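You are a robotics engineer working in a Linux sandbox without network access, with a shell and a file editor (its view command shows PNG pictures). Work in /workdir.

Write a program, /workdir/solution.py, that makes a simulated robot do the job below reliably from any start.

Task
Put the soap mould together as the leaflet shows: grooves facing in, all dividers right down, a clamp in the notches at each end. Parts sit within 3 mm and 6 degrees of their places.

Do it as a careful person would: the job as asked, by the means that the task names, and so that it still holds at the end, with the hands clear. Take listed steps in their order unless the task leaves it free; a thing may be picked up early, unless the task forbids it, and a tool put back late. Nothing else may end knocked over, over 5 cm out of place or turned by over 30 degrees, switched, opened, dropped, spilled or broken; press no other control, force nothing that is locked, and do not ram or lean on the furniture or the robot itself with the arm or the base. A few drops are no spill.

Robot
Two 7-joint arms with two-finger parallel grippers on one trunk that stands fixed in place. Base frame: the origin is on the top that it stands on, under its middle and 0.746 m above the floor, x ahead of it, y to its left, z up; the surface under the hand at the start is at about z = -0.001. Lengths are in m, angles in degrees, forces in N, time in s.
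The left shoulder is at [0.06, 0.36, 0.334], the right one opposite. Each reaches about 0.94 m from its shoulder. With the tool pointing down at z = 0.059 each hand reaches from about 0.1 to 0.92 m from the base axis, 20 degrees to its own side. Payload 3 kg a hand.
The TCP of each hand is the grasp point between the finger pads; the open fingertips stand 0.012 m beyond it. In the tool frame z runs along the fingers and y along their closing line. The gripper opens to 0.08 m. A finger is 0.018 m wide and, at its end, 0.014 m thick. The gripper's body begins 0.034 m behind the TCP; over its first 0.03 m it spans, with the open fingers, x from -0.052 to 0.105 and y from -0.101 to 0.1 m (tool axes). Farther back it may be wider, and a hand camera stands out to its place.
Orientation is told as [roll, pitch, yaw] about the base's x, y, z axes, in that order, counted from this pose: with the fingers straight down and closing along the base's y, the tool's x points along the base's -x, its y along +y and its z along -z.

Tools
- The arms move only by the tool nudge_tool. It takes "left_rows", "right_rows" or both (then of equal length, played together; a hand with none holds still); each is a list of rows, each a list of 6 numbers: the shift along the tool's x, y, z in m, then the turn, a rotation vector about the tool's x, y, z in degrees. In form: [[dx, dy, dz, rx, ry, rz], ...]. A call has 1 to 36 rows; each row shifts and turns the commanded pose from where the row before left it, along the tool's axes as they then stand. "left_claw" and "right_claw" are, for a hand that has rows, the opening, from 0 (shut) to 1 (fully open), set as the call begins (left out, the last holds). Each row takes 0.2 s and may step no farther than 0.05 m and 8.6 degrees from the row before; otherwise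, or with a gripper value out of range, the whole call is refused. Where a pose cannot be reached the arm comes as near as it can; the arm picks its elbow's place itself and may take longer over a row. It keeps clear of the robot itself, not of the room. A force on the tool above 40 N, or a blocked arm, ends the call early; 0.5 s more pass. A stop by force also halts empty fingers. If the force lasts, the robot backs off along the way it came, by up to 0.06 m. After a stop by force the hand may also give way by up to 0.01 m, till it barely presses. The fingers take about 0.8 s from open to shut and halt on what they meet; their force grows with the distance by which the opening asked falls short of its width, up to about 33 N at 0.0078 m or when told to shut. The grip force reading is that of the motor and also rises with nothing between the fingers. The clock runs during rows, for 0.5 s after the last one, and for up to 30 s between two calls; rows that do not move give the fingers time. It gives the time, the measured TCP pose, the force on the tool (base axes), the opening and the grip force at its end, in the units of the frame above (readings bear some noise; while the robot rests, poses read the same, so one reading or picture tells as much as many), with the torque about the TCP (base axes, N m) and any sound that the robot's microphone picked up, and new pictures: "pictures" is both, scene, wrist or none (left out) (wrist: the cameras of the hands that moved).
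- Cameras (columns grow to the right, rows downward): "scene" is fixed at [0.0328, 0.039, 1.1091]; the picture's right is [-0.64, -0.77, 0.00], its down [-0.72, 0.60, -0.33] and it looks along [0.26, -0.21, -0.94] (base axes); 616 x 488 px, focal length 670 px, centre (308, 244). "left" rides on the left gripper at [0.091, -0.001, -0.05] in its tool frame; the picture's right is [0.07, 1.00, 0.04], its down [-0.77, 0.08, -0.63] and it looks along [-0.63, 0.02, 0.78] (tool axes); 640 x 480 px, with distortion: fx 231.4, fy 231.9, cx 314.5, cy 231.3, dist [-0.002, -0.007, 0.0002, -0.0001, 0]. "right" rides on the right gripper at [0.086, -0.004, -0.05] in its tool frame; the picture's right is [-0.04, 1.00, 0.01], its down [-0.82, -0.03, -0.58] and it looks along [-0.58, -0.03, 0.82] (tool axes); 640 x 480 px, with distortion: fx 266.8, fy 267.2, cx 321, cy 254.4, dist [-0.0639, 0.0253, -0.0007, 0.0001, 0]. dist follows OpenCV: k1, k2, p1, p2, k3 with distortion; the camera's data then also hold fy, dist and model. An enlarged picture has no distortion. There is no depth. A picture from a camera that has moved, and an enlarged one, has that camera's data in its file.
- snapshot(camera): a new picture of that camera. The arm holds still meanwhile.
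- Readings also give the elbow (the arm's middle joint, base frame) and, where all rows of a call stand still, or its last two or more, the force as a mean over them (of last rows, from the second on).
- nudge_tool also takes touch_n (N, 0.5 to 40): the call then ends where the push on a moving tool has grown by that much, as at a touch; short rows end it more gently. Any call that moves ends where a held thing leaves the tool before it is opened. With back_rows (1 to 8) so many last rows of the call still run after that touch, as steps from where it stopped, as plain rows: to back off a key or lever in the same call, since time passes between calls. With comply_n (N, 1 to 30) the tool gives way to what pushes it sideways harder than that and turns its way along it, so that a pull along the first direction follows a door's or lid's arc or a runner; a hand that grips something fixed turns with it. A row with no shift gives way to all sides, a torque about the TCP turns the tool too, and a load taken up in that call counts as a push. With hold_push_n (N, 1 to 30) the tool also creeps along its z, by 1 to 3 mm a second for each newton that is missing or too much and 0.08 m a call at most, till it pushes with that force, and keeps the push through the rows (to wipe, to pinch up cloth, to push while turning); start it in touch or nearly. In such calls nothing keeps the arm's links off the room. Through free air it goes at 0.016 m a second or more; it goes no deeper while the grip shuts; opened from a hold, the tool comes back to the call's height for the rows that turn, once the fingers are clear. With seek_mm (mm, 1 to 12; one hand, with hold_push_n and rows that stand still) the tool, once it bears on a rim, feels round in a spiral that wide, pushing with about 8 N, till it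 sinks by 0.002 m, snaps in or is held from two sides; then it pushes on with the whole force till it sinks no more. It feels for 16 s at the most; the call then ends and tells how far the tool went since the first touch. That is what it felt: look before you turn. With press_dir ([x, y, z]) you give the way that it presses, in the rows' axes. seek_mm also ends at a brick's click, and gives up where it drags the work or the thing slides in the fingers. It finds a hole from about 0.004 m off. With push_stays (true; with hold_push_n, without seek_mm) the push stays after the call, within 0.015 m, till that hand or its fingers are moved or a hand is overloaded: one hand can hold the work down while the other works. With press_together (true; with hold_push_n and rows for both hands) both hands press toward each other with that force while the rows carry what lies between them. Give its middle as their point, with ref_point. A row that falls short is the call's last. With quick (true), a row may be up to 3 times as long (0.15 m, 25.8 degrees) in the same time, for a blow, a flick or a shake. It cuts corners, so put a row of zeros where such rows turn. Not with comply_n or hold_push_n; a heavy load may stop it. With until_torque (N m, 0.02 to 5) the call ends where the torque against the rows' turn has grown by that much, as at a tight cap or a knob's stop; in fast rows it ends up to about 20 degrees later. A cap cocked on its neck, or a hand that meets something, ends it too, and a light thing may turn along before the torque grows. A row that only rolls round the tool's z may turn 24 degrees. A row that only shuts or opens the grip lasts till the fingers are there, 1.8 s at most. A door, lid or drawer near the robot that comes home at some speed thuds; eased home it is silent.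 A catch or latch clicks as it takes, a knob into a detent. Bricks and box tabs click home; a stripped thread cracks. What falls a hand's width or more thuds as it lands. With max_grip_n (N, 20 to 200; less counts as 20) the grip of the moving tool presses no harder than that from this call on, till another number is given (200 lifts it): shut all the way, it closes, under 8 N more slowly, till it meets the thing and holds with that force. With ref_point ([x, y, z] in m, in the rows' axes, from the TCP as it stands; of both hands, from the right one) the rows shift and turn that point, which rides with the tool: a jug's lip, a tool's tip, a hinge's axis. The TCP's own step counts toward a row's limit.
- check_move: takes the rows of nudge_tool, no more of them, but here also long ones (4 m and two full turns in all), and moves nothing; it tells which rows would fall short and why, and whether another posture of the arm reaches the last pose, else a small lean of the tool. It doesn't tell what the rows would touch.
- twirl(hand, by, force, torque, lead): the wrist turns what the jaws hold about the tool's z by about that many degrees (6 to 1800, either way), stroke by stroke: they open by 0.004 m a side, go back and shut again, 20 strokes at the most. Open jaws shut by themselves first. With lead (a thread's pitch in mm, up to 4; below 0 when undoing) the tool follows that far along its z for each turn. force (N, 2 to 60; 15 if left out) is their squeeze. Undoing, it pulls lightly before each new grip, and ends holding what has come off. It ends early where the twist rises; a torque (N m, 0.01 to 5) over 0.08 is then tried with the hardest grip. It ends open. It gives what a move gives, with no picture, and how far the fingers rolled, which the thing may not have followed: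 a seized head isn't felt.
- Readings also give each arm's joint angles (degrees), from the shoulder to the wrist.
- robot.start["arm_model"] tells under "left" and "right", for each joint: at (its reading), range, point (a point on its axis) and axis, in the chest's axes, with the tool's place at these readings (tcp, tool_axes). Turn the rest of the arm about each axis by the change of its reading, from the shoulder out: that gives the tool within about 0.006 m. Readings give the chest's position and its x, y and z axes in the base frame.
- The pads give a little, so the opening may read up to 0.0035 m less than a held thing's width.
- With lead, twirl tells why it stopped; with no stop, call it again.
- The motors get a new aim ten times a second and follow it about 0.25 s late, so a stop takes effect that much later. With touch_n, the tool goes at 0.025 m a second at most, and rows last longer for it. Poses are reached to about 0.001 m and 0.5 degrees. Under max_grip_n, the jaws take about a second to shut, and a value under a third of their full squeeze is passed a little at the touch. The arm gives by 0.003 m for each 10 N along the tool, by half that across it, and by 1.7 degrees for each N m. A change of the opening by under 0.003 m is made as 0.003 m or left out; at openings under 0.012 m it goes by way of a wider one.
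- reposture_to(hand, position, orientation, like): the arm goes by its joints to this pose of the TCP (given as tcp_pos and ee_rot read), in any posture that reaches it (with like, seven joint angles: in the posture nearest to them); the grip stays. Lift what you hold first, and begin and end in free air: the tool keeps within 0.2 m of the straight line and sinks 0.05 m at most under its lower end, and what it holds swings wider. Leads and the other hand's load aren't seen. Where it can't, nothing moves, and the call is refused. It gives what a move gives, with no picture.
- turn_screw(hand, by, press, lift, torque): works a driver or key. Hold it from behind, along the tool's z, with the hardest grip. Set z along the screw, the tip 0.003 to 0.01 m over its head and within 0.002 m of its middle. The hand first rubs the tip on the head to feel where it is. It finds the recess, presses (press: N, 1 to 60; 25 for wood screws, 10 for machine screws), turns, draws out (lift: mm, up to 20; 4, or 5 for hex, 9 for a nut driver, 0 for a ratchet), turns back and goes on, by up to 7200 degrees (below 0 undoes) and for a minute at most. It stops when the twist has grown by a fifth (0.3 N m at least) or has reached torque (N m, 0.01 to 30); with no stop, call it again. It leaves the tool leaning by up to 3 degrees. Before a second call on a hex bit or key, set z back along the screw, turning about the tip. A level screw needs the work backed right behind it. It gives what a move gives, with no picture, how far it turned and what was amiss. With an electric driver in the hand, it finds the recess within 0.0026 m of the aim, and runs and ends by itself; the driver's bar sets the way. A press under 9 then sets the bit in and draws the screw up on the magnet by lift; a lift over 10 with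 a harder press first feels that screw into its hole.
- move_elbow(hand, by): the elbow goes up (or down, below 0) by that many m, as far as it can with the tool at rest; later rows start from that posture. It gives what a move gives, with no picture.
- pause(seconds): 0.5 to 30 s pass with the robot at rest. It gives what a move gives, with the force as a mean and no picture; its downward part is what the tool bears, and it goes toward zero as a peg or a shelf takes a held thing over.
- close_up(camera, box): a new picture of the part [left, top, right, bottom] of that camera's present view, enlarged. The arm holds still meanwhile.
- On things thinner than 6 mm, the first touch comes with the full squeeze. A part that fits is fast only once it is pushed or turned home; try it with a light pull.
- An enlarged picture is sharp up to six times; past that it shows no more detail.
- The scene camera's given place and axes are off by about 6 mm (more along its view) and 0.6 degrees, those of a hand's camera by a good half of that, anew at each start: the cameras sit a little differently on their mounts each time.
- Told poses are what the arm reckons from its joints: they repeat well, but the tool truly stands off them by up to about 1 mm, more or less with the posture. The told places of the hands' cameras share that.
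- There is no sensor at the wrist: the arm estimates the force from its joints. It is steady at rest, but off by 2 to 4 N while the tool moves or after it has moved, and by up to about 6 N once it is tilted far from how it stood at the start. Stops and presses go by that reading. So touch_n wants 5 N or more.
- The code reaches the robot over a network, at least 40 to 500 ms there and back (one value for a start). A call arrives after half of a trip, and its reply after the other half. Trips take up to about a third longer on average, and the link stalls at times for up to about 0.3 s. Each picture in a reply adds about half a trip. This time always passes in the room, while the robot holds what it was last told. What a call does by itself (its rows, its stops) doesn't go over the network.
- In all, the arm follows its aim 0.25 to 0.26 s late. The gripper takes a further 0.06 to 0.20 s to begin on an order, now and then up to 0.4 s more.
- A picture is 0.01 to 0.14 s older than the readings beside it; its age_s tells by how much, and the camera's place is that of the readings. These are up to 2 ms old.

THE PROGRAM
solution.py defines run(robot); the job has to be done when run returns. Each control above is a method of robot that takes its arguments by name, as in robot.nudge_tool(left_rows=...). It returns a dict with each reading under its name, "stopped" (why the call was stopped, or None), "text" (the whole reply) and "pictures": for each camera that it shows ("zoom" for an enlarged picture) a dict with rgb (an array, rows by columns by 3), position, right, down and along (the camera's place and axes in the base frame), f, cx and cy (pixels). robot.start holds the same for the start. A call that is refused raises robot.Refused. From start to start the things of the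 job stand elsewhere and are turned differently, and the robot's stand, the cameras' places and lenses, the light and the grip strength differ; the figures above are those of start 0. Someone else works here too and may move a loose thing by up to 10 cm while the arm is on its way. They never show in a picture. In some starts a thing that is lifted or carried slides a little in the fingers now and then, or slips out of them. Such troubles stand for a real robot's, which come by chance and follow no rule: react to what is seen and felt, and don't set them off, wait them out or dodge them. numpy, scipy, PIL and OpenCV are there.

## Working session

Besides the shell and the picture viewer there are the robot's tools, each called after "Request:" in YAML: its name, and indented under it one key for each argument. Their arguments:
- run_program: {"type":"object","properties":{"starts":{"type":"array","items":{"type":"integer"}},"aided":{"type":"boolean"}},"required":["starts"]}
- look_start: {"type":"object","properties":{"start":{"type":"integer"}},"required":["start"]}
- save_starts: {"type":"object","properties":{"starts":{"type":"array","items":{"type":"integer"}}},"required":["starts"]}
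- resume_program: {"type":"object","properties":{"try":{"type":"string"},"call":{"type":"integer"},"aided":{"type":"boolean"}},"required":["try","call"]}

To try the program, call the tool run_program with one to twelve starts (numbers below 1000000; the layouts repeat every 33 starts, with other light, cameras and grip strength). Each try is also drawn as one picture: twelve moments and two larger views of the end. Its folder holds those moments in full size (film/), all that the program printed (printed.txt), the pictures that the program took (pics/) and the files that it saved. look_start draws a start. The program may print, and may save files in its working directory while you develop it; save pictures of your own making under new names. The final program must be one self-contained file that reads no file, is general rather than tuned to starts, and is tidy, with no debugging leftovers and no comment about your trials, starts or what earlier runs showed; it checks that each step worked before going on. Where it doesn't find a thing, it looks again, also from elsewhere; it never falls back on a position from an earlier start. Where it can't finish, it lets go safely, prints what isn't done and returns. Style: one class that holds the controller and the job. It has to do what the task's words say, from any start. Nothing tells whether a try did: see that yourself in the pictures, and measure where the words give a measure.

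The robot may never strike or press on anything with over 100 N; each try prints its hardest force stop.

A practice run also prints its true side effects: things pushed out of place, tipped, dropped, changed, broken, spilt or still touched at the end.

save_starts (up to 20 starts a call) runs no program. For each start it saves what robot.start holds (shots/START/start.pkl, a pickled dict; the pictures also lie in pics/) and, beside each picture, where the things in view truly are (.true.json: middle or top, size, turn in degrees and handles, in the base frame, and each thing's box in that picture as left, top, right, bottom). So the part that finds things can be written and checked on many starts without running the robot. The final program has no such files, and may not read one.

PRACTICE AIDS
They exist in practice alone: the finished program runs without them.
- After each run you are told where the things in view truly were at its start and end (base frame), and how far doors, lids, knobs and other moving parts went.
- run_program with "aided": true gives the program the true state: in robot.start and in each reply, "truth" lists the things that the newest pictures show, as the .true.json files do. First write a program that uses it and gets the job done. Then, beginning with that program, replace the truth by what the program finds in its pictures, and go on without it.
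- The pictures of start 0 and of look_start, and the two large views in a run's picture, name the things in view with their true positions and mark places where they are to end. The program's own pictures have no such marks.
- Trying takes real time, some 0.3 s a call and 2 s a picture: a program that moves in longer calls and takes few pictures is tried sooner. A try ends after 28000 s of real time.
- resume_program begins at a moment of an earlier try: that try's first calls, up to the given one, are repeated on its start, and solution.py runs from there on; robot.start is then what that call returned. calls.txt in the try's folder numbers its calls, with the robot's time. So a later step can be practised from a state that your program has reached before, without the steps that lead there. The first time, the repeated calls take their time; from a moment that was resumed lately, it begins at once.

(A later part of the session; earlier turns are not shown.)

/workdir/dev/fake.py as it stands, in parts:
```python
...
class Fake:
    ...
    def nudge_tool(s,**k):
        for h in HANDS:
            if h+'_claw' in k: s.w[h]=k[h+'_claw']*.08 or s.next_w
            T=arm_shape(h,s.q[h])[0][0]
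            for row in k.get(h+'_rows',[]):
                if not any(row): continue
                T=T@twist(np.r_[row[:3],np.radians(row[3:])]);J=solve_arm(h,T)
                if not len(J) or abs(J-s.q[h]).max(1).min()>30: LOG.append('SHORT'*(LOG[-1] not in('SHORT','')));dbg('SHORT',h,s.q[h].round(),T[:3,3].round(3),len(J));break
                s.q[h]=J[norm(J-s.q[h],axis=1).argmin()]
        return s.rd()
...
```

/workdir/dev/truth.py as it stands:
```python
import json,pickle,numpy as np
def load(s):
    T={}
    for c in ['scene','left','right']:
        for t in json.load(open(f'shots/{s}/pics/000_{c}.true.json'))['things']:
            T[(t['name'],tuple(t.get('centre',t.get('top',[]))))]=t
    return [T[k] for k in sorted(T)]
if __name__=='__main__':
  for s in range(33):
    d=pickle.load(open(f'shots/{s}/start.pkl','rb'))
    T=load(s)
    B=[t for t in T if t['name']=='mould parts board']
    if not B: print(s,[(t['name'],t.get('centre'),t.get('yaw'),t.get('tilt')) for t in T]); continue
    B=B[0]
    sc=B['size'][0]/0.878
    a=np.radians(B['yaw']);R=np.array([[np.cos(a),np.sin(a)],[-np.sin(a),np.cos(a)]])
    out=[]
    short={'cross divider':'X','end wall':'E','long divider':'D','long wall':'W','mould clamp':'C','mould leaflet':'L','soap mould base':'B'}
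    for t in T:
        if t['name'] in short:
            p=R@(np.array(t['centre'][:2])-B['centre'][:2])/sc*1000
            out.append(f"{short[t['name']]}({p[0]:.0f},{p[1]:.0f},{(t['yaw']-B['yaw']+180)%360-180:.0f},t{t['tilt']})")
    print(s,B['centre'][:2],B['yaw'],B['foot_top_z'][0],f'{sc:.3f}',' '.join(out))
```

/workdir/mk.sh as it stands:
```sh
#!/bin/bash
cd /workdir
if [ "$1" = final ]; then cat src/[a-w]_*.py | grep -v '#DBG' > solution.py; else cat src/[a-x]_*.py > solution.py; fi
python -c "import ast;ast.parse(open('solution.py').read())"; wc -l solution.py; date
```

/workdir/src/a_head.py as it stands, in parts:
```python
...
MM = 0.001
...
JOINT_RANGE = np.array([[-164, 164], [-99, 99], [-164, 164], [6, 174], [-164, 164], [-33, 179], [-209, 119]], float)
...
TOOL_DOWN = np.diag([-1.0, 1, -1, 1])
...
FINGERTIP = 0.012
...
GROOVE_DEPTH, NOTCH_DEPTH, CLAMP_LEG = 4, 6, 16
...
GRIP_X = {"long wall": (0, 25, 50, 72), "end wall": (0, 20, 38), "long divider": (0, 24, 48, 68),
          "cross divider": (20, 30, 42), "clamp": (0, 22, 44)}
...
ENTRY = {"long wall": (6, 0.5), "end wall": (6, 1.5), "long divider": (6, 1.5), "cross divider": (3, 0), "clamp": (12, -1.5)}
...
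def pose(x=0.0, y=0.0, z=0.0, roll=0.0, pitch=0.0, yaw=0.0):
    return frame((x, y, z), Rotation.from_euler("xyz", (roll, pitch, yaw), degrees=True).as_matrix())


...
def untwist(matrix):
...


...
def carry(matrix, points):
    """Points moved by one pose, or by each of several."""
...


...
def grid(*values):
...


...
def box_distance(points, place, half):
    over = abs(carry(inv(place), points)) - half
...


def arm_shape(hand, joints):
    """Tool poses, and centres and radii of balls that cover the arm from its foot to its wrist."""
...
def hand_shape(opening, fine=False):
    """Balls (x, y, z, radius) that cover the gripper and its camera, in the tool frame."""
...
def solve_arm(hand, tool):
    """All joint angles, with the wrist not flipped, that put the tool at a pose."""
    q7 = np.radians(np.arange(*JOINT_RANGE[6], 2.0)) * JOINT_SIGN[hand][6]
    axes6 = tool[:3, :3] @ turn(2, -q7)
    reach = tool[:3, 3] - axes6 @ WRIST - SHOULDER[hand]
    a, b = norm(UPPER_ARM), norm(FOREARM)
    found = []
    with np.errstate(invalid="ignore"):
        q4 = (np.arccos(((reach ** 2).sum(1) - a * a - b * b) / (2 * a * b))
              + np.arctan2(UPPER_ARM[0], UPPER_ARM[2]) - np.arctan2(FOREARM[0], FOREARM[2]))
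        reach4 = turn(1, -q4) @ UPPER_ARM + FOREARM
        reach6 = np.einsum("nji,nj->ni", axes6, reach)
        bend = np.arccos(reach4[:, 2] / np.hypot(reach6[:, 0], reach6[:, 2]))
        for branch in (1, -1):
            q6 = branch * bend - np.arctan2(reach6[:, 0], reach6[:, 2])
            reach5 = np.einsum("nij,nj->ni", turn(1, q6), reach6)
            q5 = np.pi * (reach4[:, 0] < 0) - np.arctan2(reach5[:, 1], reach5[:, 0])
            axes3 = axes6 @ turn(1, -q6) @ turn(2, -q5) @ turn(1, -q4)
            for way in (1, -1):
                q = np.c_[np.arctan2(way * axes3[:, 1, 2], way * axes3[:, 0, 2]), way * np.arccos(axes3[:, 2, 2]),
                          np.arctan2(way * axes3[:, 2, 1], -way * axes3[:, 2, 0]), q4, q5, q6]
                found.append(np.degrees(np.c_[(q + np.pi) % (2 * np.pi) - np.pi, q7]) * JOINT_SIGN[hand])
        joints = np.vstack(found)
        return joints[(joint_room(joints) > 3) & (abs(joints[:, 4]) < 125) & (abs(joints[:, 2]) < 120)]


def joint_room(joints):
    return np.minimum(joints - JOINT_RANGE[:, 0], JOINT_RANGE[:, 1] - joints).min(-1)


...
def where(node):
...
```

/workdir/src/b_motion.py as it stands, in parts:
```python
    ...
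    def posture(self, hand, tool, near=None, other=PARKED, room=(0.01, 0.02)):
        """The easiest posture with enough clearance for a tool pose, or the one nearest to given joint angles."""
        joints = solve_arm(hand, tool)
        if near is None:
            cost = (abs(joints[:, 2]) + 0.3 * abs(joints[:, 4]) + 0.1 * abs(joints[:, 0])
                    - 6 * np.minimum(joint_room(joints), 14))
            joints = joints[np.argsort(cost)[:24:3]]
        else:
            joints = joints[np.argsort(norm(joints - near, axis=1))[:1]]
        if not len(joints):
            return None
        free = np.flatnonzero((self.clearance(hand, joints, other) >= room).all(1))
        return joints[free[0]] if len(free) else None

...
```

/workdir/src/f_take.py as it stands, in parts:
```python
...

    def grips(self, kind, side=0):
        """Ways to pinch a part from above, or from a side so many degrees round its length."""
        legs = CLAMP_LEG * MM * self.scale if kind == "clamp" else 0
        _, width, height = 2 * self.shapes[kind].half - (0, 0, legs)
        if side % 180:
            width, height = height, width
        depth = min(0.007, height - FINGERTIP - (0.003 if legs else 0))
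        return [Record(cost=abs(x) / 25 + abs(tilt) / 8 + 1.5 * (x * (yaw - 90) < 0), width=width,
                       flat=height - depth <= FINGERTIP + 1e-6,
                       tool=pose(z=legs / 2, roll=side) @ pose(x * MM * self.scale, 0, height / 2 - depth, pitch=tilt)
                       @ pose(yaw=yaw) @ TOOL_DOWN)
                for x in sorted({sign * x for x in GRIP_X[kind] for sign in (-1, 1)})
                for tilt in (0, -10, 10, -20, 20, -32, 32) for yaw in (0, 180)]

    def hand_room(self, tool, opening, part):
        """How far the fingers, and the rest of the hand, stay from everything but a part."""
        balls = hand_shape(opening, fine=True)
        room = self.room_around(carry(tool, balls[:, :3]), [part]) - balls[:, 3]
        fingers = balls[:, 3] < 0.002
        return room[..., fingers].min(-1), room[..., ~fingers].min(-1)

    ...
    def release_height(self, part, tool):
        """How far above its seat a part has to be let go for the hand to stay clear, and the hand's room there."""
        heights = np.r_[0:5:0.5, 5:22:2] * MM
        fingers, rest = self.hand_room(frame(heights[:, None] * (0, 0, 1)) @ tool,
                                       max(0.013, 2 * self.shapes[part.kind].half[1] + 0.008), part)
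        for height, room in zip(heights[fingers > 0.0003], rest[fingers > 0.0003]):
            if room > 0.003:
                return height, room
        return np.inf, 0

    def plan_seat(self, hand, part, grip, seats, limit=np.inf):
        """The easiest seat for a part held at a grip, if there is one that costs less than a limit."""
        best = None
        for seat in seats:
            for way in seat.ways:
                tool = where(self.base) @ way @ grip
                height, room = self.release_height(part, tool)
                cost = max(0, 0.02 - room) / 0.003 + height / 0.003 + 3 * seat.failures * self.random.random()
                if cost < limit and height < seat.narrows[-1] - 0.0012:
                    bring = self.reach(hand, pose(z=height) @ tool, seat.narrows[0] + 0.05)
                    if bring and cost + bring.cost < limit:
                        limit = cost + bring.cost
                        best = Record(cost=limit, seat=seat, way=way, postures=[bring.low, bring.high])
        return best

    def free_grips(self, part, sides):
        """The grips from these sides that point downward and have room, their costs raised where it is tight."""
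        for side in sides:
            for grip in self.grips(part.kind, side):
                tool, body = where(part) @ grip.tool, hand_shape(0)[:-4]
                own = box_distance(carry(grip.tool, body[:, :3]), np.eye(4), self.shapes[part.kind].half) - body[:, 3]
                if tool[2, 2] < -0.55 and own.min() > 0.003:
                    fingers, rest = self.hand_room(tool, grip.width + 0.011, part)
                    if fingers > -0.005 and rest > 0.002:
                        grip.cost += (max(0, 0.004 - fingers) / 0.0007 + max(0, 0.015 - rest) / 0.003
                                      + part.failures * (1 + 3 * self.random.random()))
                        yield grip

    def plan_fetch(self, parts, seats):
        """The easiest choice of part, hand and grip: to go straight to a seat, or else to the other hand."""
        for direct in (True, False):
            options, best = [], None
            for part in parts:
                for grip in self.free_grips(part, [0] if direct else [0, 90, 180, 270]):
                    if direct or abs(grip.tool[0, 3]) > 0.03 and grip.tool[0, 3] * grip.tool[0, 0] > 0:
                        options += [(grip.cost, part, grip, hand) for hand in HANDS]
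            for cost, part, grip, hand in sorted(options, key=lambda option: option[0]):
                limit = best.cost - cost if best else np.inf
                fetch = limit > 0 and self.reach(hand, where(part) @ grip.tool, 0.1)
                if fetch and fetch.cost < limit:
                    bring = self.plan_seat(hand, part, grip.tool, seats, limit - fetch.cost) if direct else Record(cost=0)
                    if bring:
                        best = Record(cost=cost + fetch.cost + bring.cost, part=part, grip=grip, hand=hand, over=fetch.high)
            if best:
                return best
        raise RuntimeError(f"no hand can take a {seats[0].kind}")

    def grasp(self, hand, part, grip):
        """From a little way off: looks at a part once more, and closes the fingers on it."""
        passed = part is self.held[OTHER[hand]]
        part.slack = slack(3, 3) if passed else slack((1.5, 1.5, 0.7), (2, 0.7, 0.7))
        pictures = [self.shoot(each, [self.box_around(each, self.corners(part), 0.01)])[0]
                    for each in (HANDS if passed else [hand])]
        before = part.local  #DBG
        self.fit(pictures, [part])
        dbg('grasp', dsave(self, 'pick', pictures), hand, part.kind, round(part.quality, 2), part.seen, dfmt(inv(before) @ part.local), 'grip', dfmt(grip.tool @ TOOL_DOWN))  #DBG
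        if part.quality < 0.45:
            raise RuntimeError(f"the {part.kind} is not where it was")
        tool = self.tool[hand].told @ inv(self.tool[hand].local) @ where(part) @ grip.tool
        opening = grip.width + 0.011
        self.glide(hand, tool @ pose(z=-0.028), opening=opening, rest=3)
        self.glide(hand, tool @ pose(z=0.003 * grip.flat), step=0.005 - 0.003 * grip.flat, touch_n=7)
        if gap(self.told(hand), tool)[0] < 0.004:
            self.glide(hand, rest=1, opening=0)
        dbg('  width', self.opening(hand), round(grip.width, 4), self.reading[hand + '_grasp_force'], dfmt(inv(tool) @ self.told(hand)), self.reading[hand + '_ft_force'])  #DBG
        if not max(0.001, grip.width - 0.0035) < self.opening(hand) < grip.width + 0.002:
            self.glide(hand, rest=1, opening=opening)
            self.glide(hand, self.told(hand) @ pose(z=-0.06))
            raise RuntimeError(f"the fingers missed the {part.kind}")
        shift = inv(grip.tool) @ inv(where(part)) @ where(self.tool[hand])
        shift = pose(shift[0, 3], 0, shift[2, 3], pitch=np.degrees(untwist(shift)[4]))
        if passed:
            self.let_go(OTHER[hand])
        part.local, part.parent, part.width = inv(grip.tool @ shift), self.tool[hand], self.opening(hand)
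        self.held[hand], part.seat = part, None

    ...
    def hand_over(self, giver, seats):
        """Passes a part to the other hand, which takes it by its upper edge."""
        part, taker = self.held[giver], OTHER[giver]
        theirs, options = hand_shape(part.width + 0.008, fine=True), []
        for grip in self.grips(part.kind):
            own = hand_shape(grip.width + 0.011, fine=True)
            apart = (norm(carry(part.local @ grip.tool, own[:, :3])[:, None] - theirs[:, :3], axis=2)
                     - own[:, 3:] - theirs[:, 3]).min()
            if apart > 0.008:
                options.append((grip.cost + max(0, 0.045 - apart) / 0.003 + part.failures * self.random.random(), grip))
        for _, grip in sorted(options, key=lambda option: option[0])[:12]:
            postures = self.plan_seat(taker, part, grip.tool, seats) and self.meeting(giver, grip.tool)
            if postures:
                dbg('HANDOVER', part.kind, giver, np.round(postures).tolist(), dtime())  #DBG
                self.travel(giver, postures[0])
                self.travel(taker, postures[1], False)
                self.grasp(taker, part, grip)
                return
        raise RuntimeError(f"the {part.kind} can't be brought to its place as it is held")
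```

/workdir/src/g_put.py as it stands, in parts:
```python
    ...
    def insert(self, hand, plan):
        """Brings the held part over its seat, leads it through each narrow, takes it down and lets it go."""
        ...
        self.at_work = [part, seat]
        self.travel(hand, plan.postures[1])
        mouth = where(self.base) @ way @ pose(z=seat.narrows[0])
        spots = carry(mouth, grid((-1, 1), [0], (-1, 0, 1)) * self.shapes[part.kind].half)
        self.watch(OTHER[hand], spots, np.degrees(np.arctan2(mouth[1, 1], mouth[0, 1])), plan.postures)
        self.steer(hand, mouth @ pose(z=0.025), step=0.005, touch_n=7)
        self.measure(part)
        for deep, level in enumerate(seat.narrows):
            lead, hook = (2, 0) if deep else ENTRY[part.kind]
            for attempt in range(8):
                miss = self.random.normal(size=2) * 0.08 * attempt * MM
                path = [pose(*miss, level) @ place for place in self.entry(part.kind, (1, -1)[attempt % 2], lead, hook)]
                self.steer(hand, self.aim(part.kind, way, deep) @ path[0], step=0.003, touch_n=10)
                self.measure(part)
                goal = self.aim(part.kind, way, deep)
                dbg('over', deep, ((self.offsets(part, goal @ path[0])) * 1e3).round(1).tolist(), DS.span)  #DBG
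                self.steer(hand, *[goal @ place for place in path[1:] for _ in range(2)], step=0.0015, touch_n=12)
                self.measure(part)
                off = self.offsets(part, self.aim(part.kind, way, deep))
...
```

```bash
cd /workdir && python - <<'EOF'
p='src/a_head.py';s=open(p).read()
s=s.replace('''def joint_room(joints):''','''def adjust_arm(hand, joints, tool):
    """The joint angles near given ones that put the tool at a pose, as a list of one or none."""
    for _ in range(16):
        tools = arm_shape(hand, joints + np.eye(8, 7, -1) * 0.01)[0]
        miss = untwist(inv(tools[0]) @ tool)
        if norm(miss) < 1e-4:
            return joints[None]
        change = inv(tools[0]) @ tools[1:] / 0.01
        slopes = np.c_[change[:, :3, 3], change[:, (2, 0, 1), (1, 2, 0)]].T
        free = np.ones(7)
        for _ in range(2):
            step = np.linalg.pinv(slopes * free, 1e-3) @ miss
            wish = joints + step / max(1, abs(step).max() / 15)
            allowed = wish.clip(JOINT_RANGE[:, 0] + 1, JOINT_RANGE[:, 1] - 1)
            free = wish == allowed
        joints = allowed
    return np.zeros((0, 7))


def joint_room(joints):''')
s=s.replace("(joint_room(joints) > 3)","(joint_room(joints) > 1.5)")
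open(p,'w').write(s)
p='src/b_motion.py';s=open(p).read()
s=s.replace('''        joints = solve_arm(hand, tool)
        if near is None:
''','''        if near is None:
            joints = solve_arm(hand, tool)
''').replace("joints = joints[np.argsort(norm(joints - near, axis=1))[:1]]","joints = adjust_arm(hand, near, tool)")
open(p,'w').write(s)
p='dev/fake.py';s=open(p).read()
s=s.replace("J=solve_arm(h,T)","J=adjust_arm(h,s.q[h],T)")
open(p,'w').write(s)
import pickle
d=pickle.load(open('shots/0/start.pkl','rb'));print([j['range'] for j in d['arm_model']['right']['joints']] if 'joints' in d['arm_model']['right'] else d['arm_model']['right'])
EOF
export OMP_NUM_THREADS=1; (python dev/fake.py $(seq 0 2 32) > dev/o1.txt & python dev/fake.py $(seq 1 2 31) > dev/o2.txt; wait); cat dev/o1.txt dev/o2.txt | sed 's/ w[0-9]* / /g'
```

```text
{'at': [-18.73, -19.83, 0.45, 145.21, 0.17, 54.62, -18.4], 'range': [[-164.0, 164.0], [-99.0, 99.0], [-164.0, 164.0], [6.0, 174.0], [-164.0, 164.0], [-33.0, 179.0], [-209.0, 119.0]], 'point': [[0.06, -0.36, 0.0], [0.06, -0.36, 0.0], [-0.0415, -0.3256, 0.2973], [0.0322, -0.3499, 0.3253], [0.3746, -0.4636, 0.1702], [0.3746, -0.4636, 0.1702], [0.4581, -0.4914, 0.0632]], 'axis': [[0.0, 0.0, 1.0], [0.321, 0.9471, 0.0], [-0.3213, 0.1089, 0.9407], [0.314, 0.9494, -0.0027], [0.7736, -0.2575, -0.579], [0.3157, 0.9489, -0.0002], [-0.0001, -0.0002, -1.0]], 'slides': [False, False, False, False, False, False, False], 'tcp': [0.4581, -0.4914, -0.0368], 'tool_axes': [[-1.0, 0.0, 0.0001], [0.0, 1.0, -0.0002], [-0.0001, -0.0002, -1.0]]}
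0 27s lw:r0.0 lw:r2.9 ew:l3.6 ew:l9.4 ld:r0.0 cd:l4.5 cd:l7.5 cd:r7.8 cc:r16.0 cc:r6.3 HANDOVER 
2 21s lw:r0.1 lw:r6.3 ew:l1.3 ew:l5.6 ld:r1.7 cd:r2.4 cd:r2.4 cd:r3.2 cc:r2.1 cc:r4.2 
4 26s lw:r0.0 lw:r2.3 ew:l4.1 ew:l7.0 ld:r0.0 cd:l3.2 cd:l4.6 cd:l7.6 cc:r11.5 cc:r5.8 HANDOVER 
6 31s lw:r5.6 lw:l27.6 ew:l0.0 w30! ew:r7.3 ld:r2.0 cd:l2.3 cd:l5.4 cd:r4.9 cc:l8.0 cc:l10.3 HANDOVER 
8 31s lw:r0.0 lw:r2.9 ew:l4.9 ew:l8.4 ld:r0.1 cd:l5.0 cd:l6.9 cd:r7.6 cc:r11.5 cc:r12.3 HANDOVER 
10 19s lw:r3.5 lw:r6.1 ew:r1.8 ew:r4.2 ld:r4.0 cd:l0.8 cd:l1.1 cd:l2.8 cc:l1.9 cc:l6.0 
12 19s lw:r2.3 lw:r5.6 ew:l1.9 ew:r6.9 ld:r2.6 cd:l1.7 cd:l6.6 cd:l2.3 cc:l2.8 cc:l13.4 Mishap: the clamp can't be brought to its place as it is held
Mishap: the clamp can't be brought to its place as it is held
Not done: clamp

14 18s lw:r4.5 lw:r7.2 ew:l1.4 ew:r6.1 ld:r0.8 cd:l0.8 cd:l0.8 cd:l0.8 cc:l1.9 cc:r5.7 
16 21s lw:r2.0 lw:r6.2 ew:l2.3 ew:l5.3 ld:l1.0 cd:l1.2 cd:l1.5 cd:l2.3 cc:r7.7 cc:r10.1 
18 30s lw:r0.4 lw:r9.3 ew:l9.8 ew:l14.5 ld:r1.3 cd:l6.5 cd:l7.6 cd:r9.6 cc:r8.1 cc:r6.4 HANDOVER 
20 15s lw:r1.0 lw:r7.4 ew:l0.0 ew:l3.4 ld:r0.0 cd:l0.8 cd:l0.9 cd:l2.5 cc:r2.4 cc:r6.1 
22 20s lw:r0.0 lw:r3.4 ew:l0.0 ew:r9.0 ld:r0.6 cd:l2.7 cd:l4.1 cd:l4.9 cc:l9.8 cc:l19.1 
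24 15s lw:r2.0 lw:r7.5 ew:l2.2 ew:l3.7 ld:r0.0 cd:l0.8 cd:l1.2 cd:l1.3 cc:l5.4 cc:r8.4 
26 19s lw:r0.0 lw:r5.8 w32!!! ew:l0.9 ew:l3.3 ld:r1.7 cd:r2.8 cd:r2.9 cd:r3.4 cc:r2.1 cc:r5.1 
28 19s lw:l1.1 lw:r2.6 ew:l1.6 ew:l4.5 ld:r0.0 cd:l1.3 cd:l2.3 w32! cd:l3.9 cc:l4.0 cc:r9.3 Mishap: the clamp can't be brought to its place as it is held
Mishap: the clamp can't be brought to its place as it is held
Not done: clamp

30 16s lw:r5.0 lw:r12.1 ew:l1.3 ew:l7.8 ld:r0.1 cd:l0.8 cd:l0.8 cd:l1.7 cc:l3.3 cc:l11.7 
32 18s lw:r0.0 lw:r2.6 ew:l0.4 ew:l2.9 ld:r0.0 cd:l0.8 cd:l1.9 cd:r3.0 cc:r3.1 cc:r5.0 
1 18s lw:r3.5 lw:l3.9 ew:r1.2 ew:r1.8 ld:l2.8 cd:l0.8 cd:l1.6 cd:l2.7 cc:l7.7 cc:l14.2 
3 18s lw:l0.5 lw:r5.8 ew:r0.0 ew:l3.6 ld:l1.6 cd:l0.8 cd:l1.2 cd:l1.9 cc:l4.4 cc:l13.6 SHORT  
5 27s lw:r0.0 lw:r3.2 ew:l0.0 ew:l3.9 ld:r0.3 cd:r2.3 cd:r2.9 cd:l3.9 cc:r5.7 cc:r1.8 HANDOVER 
7 17s lw:r1.1 lw:r6.3 ew:l1.3 ew:l9.2 ld:r0.1 cd:l0.8 cd:l0.9 cd:l1.5 cc:r1.9 cc:r4.2 
9 29s lw:r0.0 lw:l5.1 ew:l10.8 ew:l14.0 ld:l0.0 cd:r7.3 cd:r8.5 w34! cd:r8.7 cc:r14.1 cc:r6.0 HANDOVER 
11 17s lw:r4.7 lw:l4.8 ew:r0.0 ew:r3.9 ld:l3.3 cd:l0.8 cd:l1.7 cd:l3.2 cc:l8.1 cc:l12.0 
13 27s lw:r0.0 lw:r0.0 ew:l7.3 ew:r15.2 ld:r0.1 cd:l7.5 cd:l9.0 cd:r9.7 cc:r9.2 Mishap: the clamp can't be brought to its place as it is held
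Mishap: the clamp can't be brought to its place as it is held
Not done: clamp

15 17s lw:r2.7 lw:r5.6 ew:l2.7 ew:l4.8 ld:r0.0 cd:l0.8 cd:l1.3 cd:l1.3 cc:l3.2 cc:r6.3 Mishap: the clamp can't be brought to its place as it is held
Mishap: the clamp can't be brought to its place as it is held
Not done: clamp

17 16s lw:r0.0 lw:r5.4 ew:l0.1 ew:l3.8 ld:r0.0 cd:r2.1 cd:r2.4 cd:r2.6 cc:r2.1 cc:r4.4 
19 17s lw:r1.6 lw:r5.2 ew:l2.8 w35! ew:l8.6 ld:r0.0 cd:l2.3 cd:l3.8 cd:l1.3 cc:r8.9 cc:r13.1 
21 26s lw:r3.3 lw:r4.0 ew:l0.0 ew:r5.5 ld:l2.2 cd:l0.8 cd:l0.8 cd:l2.1 cc:l4.9 cc:l11.0 HANDOVER 
23 23s lw:r0.1 lw:r5.3 ew:l5.1 ew:l8.6 ld:r0.0 cd:l1.7 cd:l2.5 cd:l3.8 cc:r4.2 cc:r5.9 Mishap: the clamp can't be brought to its place as it is held
Mishap: the clamp can't be brought to its place as it is held
Not done: clamp

25 14s lw:r1.1 lw:r6.7 ew:l1.7 ew:l2.6 ld:r0.0 cd:l0.8 cd:l0.8 cd:l2.4 cc:r2.1 cc:r4.9 SHORT 
27 2s  Mishap: no hand can take a long wall
Mishap: no hand can take a long wall
Not done: long wall, end wall, long divider, cross divider, clamp

29 22s lw:r1.1 lw:r6.6 ew:l2.0 ew:l5.0 ld:r0.8 cd:l0.8 cd:l0.8 cd:l1.2 cc:l4.0 cc:l11.6 
31 23s lw:r2.2 lw:r8.8 ew:l0.0 ew:l4.2 ld:r1.7 cd:l0.8 cd:l0.8 cd:l2.5 cc:l3.9 cc:l4.7 
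```

```bash
cd /workdir && python - <<'EOF'
p='src/f_take.py';s=open(p).read()
a=s.index('    def grips(');b=s.index('    def hand_room(')
s=s[:a]+'''    def grips(self, kind, side=0, bite=0.019):
        """Ways to pinch a part so deep from above, or from a side so many degrees round its length."""
        legs = CLAMP_LEG * MM * self.scale if kind == "clamp" else 0
        _, width, height = 2 * self.shapes[kind].half - (0, 0, legs)
        if side % 180:
            width, height = height, width
        bite = min(bite, height - (0.004 if legs else 0))
        for x in sorted({sign * x for x in GRIP_X[kind] for sign in (-1, 1)}):
            for tilt, yaw in grid((0, -10, 10, -20, 20, -32, 32), (0, 180)):
                beyond = abs(pose(pitch=tilt)[2, :3]) @ (0.007, 0, FINGERTIP)
                tool = pose(x * MM * self.scale, 0, height / 2 - bite + beyond, pitch=tilt) @ pose(yaw=yaw)
                yield Record(tool=pose(z=legs / 2, roll=side) @ tool @ TOOL_DOWN, width=width, opening=width + 0.011,
                             flat=bite == height, cost=abs(x) / 25 + abs(tilt) / 8 + 1.5 * (x * (yaw - 90) < 0))

'''+s[b:]
a=s.index('    def free_grips(');b=s.index('    def plan_fetch(')
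s=s[:a]+'''    def free_grips(self, part, sides):
        """The grips from these sides that point downward and have room, their costs raised where it is tight."""
        body = hand_shape(0)[:-4]
        for side, (bite, cost) in itertools.product(sides, ((0.019, 0), (0.012, 3))):
            for grip in self.grips(part.kind, side, bite):
                tool = where(part) @ grip.tool
                own = box_distance(carry(grip.tool, body[:, :3]), np.eye(4), self.shapes[part.kind].half) - body[:, 3]
                if tool[2, 2] > -0.55 or own.min() < 0.003:
                    continue
                fingers, rest = self.hand_room(tool, grip.opening, part)
                grip.cost += (cost + max(0, 0.004 - fingers) / 0.0007 + max(0, 0.015 - rest) / 0.003
                              + part.failures * (1 + 3 * self.random.random()))
                if fingers < 0.002:
                    grip.opening = grip.width + max(0.0025, 0.0055 + fingers)
                    fingers, rest = self.hand_room(tool, grip.opening, part)
                if fingers > -0.0025 and rest > 0.002:
                    yield grip

'''+s[b:]
s=s.replace('''        opening = grip.width + 0.011
''','').replace("opening=opening","opening=grip.opening").replace("hand_shape(grip.width + 0.011, fine=True)","hand_shape(grip.opening, fine=True)")
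s=s.replace("if cost < limit and height < seat.narrows[-1] - 0.0012:","cost += max(0, height + 0.002 - seat.narrows[-1]) / 0.0005\n                if cost < limit and height < seat.narrows[-1] + 0.002:")
open(p,'w').write(s)
p='src/g_put.py';s=open(p).read()
s=s.replace('''            lead, hook = (2, 0) if deep else ENTRY[part.kind]
''','''            lead, hook = (2, 0) if deep else ENTRY[part.kind]
            level = max(level, self.release_height(part, where(self.base) @ way @ inv(part.local))[0] + 0.003)
''')
open(p,'w').write(s)
import sys;sys.path.insert(0,'dev')
from truth import load
for t in load(27):
    if 'long' in t['name']: print(t)
EOF
sed -i 's/        return np.inf, 0$/        return 0.05, 0/' src/f_take.py
export OMP_NUM_THREADS=1; (python dev/fake.py $(seq 0 2 32) > dev/o1.txt & python dev/fake.py $(seq 1 2 31) > dev/o2.txt; wait); cat dev/o1.txt dev/o2.txt | sed 's/ w[0-9]* / /g'
```

```text
{'name': 'long divider', 'centre': [0.441, 0.452, 0.034], 'size': [0.186, 0.003, 0.05], 'yaw': -100.0, 'tilt': 0, 'foot_top_z': [0.009, 0.059]}
{'name': 'long wall', 'centre': [0.362, 0.47, 0.033], 'size': [0.262, 0.012, 0.048], 'yaw': -101.0, 'tilt': 0, 'foot_top_z': [0.009, 0.057]}
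{'name': 'long wall', 'centre': [0.39, 0.47, 0.033], 'size': [0.262, 0.012, 0.048], 'yaw': 80.0, 'tilt': 0, 'foot_top_z': [0.009, 0.057]}
0 39s lw:r0.0 lw:r2.9 ew:l3.1 ew:l7.6 ld:r0.0 cd:l4.5 cd:r7.1 cd:r7.4 cc:r9.3 cc:r14.1 Mishap: the left hand finds no place to watch from

2 21s lw:r0.1 lw:r6.4 w26! ew:l1.3 ew:l5.6 ld:r1.7 cd:r2.4 cd:r2.4 cd:r3.2 cc:r1.7 cc:r3.9 
4 26s lw:r0.0 lw:r2.3 ew:l4.1 ew:l6.4 ld:r0.0 cd:l3.3 cd:l4.6 cd:l7.6 cc:r8.8 cc:r15.8 
6 35s lw:r5.6 lw:l27.1 ew:l0.0 w30! ew:r7.3 ld:r2.0 cd:l2.3 cd:r5.1 cd:l5.3 cc:l7.0 cc:l12.1 
8 26s lw:r0.0 lw:r2.9 ew:l4.7 ew:l6.5 ld:r0.1 cd:l4.9 cd:r6.2 cd:r7.0 cc:r9.3 cc:r13.6 
10 23s lw:r3.5 lw:r6.1 ew:r1.8 ew:r4.2 ld:r4.0 cd:l0.8 cd:l1.1 cd:l2.8 cc:l1.6 cc:l4.7 
12 26s lw:r2.3 lw:r5.6 ew:l1.9 ew:r6.5 ld:r2.6 cd:l1.7 cd:l6.6 cd:l2.3 cc:l2.5 cc:r13.4 
14 18s lw:r4.5 lw:r7.2 ew:l1.4 ew:r5.9 ld:r0.8 w38! cd:l0.8 cd:l0.8 cd:l0.8 cc:l1.6 cc:r5.3 
16 27s lw:r2.0 lw:r6.2 ew:l2.3 ew:l5.3 ld:l1.0 cd:l1.2 cd:l1.5 cd:l2.3 cc:r4.8 cc:r9.6 
18 31s lw:r0.4 lw:r9.3 ew:l8.3 ew:l10.8 ld:r1.3 cd:l6.5 cd:l7.6 cd:r9.5 cc:r6.3 cc:r8.5 
20 16s lw:r1.0 lw:r7.4 ew:l0.0 ew:l3.4 ld:r0.0 cd:l0.8 cd:l0.9 cd:l2.5 cc:r2.1 cc:r4.9 
22 45s lw:r0.0 lw:r3.4 ew:l0.0 ew:r8.9 ld:r0.6 cd:l2.7 cd:l4.1 cd:l5.0 cc:r6.9 cc:r11.4 cc:r10.9 
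24 17s lw:r2.0 lw:r7.5 ew:l2.2 ew:l3.3 ld:r0.0 cd:l0.8 cd:l1.2 cd:l1.3 cc:r4.7 cc:r7.2 
26 21s lw:r0.0 lw:r5.8 ew:l0.9 ew:l3.3 ld:r1.7 w34! cd:r2.8 cd:r2.9 cd:r3.4 cc:r1.8 cc:r4.4 
28 22s lw:l1.1 lw:r2.6 ew:l1.6 ew:l4.0 ld:r0.0 cd:l1.3 cd:l2.3 w32! cd:l3.3 cc:l3.6 cc:l14.7 
30 25s lw:r5.0 lw:r12.1 ew:l1.3 ew:l6.6 ld:r0.1 cd:l0.8 cd:l0.8 cd:l1.7 cc:l3.0 cc:r8.0 
32 20s lw:r0.0 lw:r2.6 ew:l0.4 ew:l2.9 ld:r0.0 cd:l0.8 cd:l1.9 cd:r3.0 cc:r2.8 cc:r4.4 
1 24s lw:r3.5 lw:l3.9 ew:r1.2 ew:r1.8 ld:l2.8 cd:l0.8 cd:l1.6 cd:l2.7 cc:l5.6 cc:l9.2 
3 20s lw:l0.5 lw:r5.5 ew:r0.0 ew:l3.2 ld:l1.6 cd:l0.8 cd:l1.2 cd:l1.9 cc:l4.0 cc:l9.5 
5 23s lw:r0.0 lw:r3.2 ew:l0.0 ew:l3.7 ld:r0.3 cd:r2.3 cd:r2.9 cd:l3.9 cc:r5.2 cc:r1.8 HANDOVER 
7 18s lw:r1.1 lw:r6.3 ew:l1.3 ew:l9.2 ld:r0.1 cd:l0.8 cd:l0.9 cd:l1.5 cc:r1.6 cc:r3.5 
9 36s lw:r0.0 lw:l5.1 ew:l9.4 ew:l12.1 ld:l0.0 cd:r7.3 cd:r7.9 w34! cd:r8.1 cc:r7.1 cc:r13.6 
11 28s lw:r4.7 lw:l4.8 w27! ew:r0.0 ew:r3.9 ld:l3.3 cd:l0.8 cd:l1.7 cd:l3.1 cc:l6.4 cc:l7.2 
13 34s lw:r0.0 lw:r0.0 ew:l7.3 ew:r13.1 ld:r0.1 cd:l7.0 cd:l8.2 cd:r9.1 cc:r10.7 cc:r15.5 SHORT Mishap: the left hand finds no place to watch from
Mishap: the clamp can't be brought to its place as it is held
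Not done: clamp

15 18s lw:r2.7 lw:r5.6 ew:l2.7 ew:l3.0 ld:r0.0 cd:l0.8 cd:l1.3 cd:l1.3 cc:l2.9 cc:r7.4 
17 19s lw:r0.0 lw:r5.4 ew:l0.1 ew:l3.4 ld:r0.0 cd:r2.1 cd:r2.4 cd:r2.6 cc:r1.7 cc:r4.1 
19 19s lw:r1.6 lw:r5.2 ew:l2.8 ew:l6.2 ld:r0.0 cd:l2.3 cd:l3.8 cd:l1.3 cc:r7.9 cc:r11.6 
21 23s lw:r3.3 lw:r4.0 ew:l0.0 ew:r5.3 ld:l2.2 cd:l0.8 cd:l0.8 cd:l2.1 cc:l4.3 cc:l12.4 
23 24s lw:r0.1 lw:r5.3 ew:l4.6 ew:l5.9 ld:r0.0 cd:l1.7 cd:l2.5 cd:l3.8 cc:r3.6 cc:r7.2 
25 16s lw:r1.1 lw:r6.7 ew:l1.7 ew:l2.6 ld:r0.0 cd:l0.8 cd:l0.8 cd:l2.4 cc:r1.7 cc:r4.6 
27 19s lw:l17.2 lw:r6.5 ew:r0.0 ew:r3.5 ld:l3.3 cd:r1.0 cd:l1.3 cd:l2.4 cc:l1.7 cc:l6.2 
29 24s lw:r1.1 lw:r6.6 ew:l2.0 ew:l5.0 ld:r0.8 cd:l0.8 cd:l0.8 cd:l1.2 cc:l3.7 cc:l9.2 
31 24s lw:r2.2 lw:r8.8 ew:l0.0 ew:l4.2 ld:r1.7 cd:l0.8 cd:l0.8 cd:l2.5 cc:l3.6 cc:l4.3 
```

```bash
cd /workdir && ./mk.sh
```

```text
1456 solution.py
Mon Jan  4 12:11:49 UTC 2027
```

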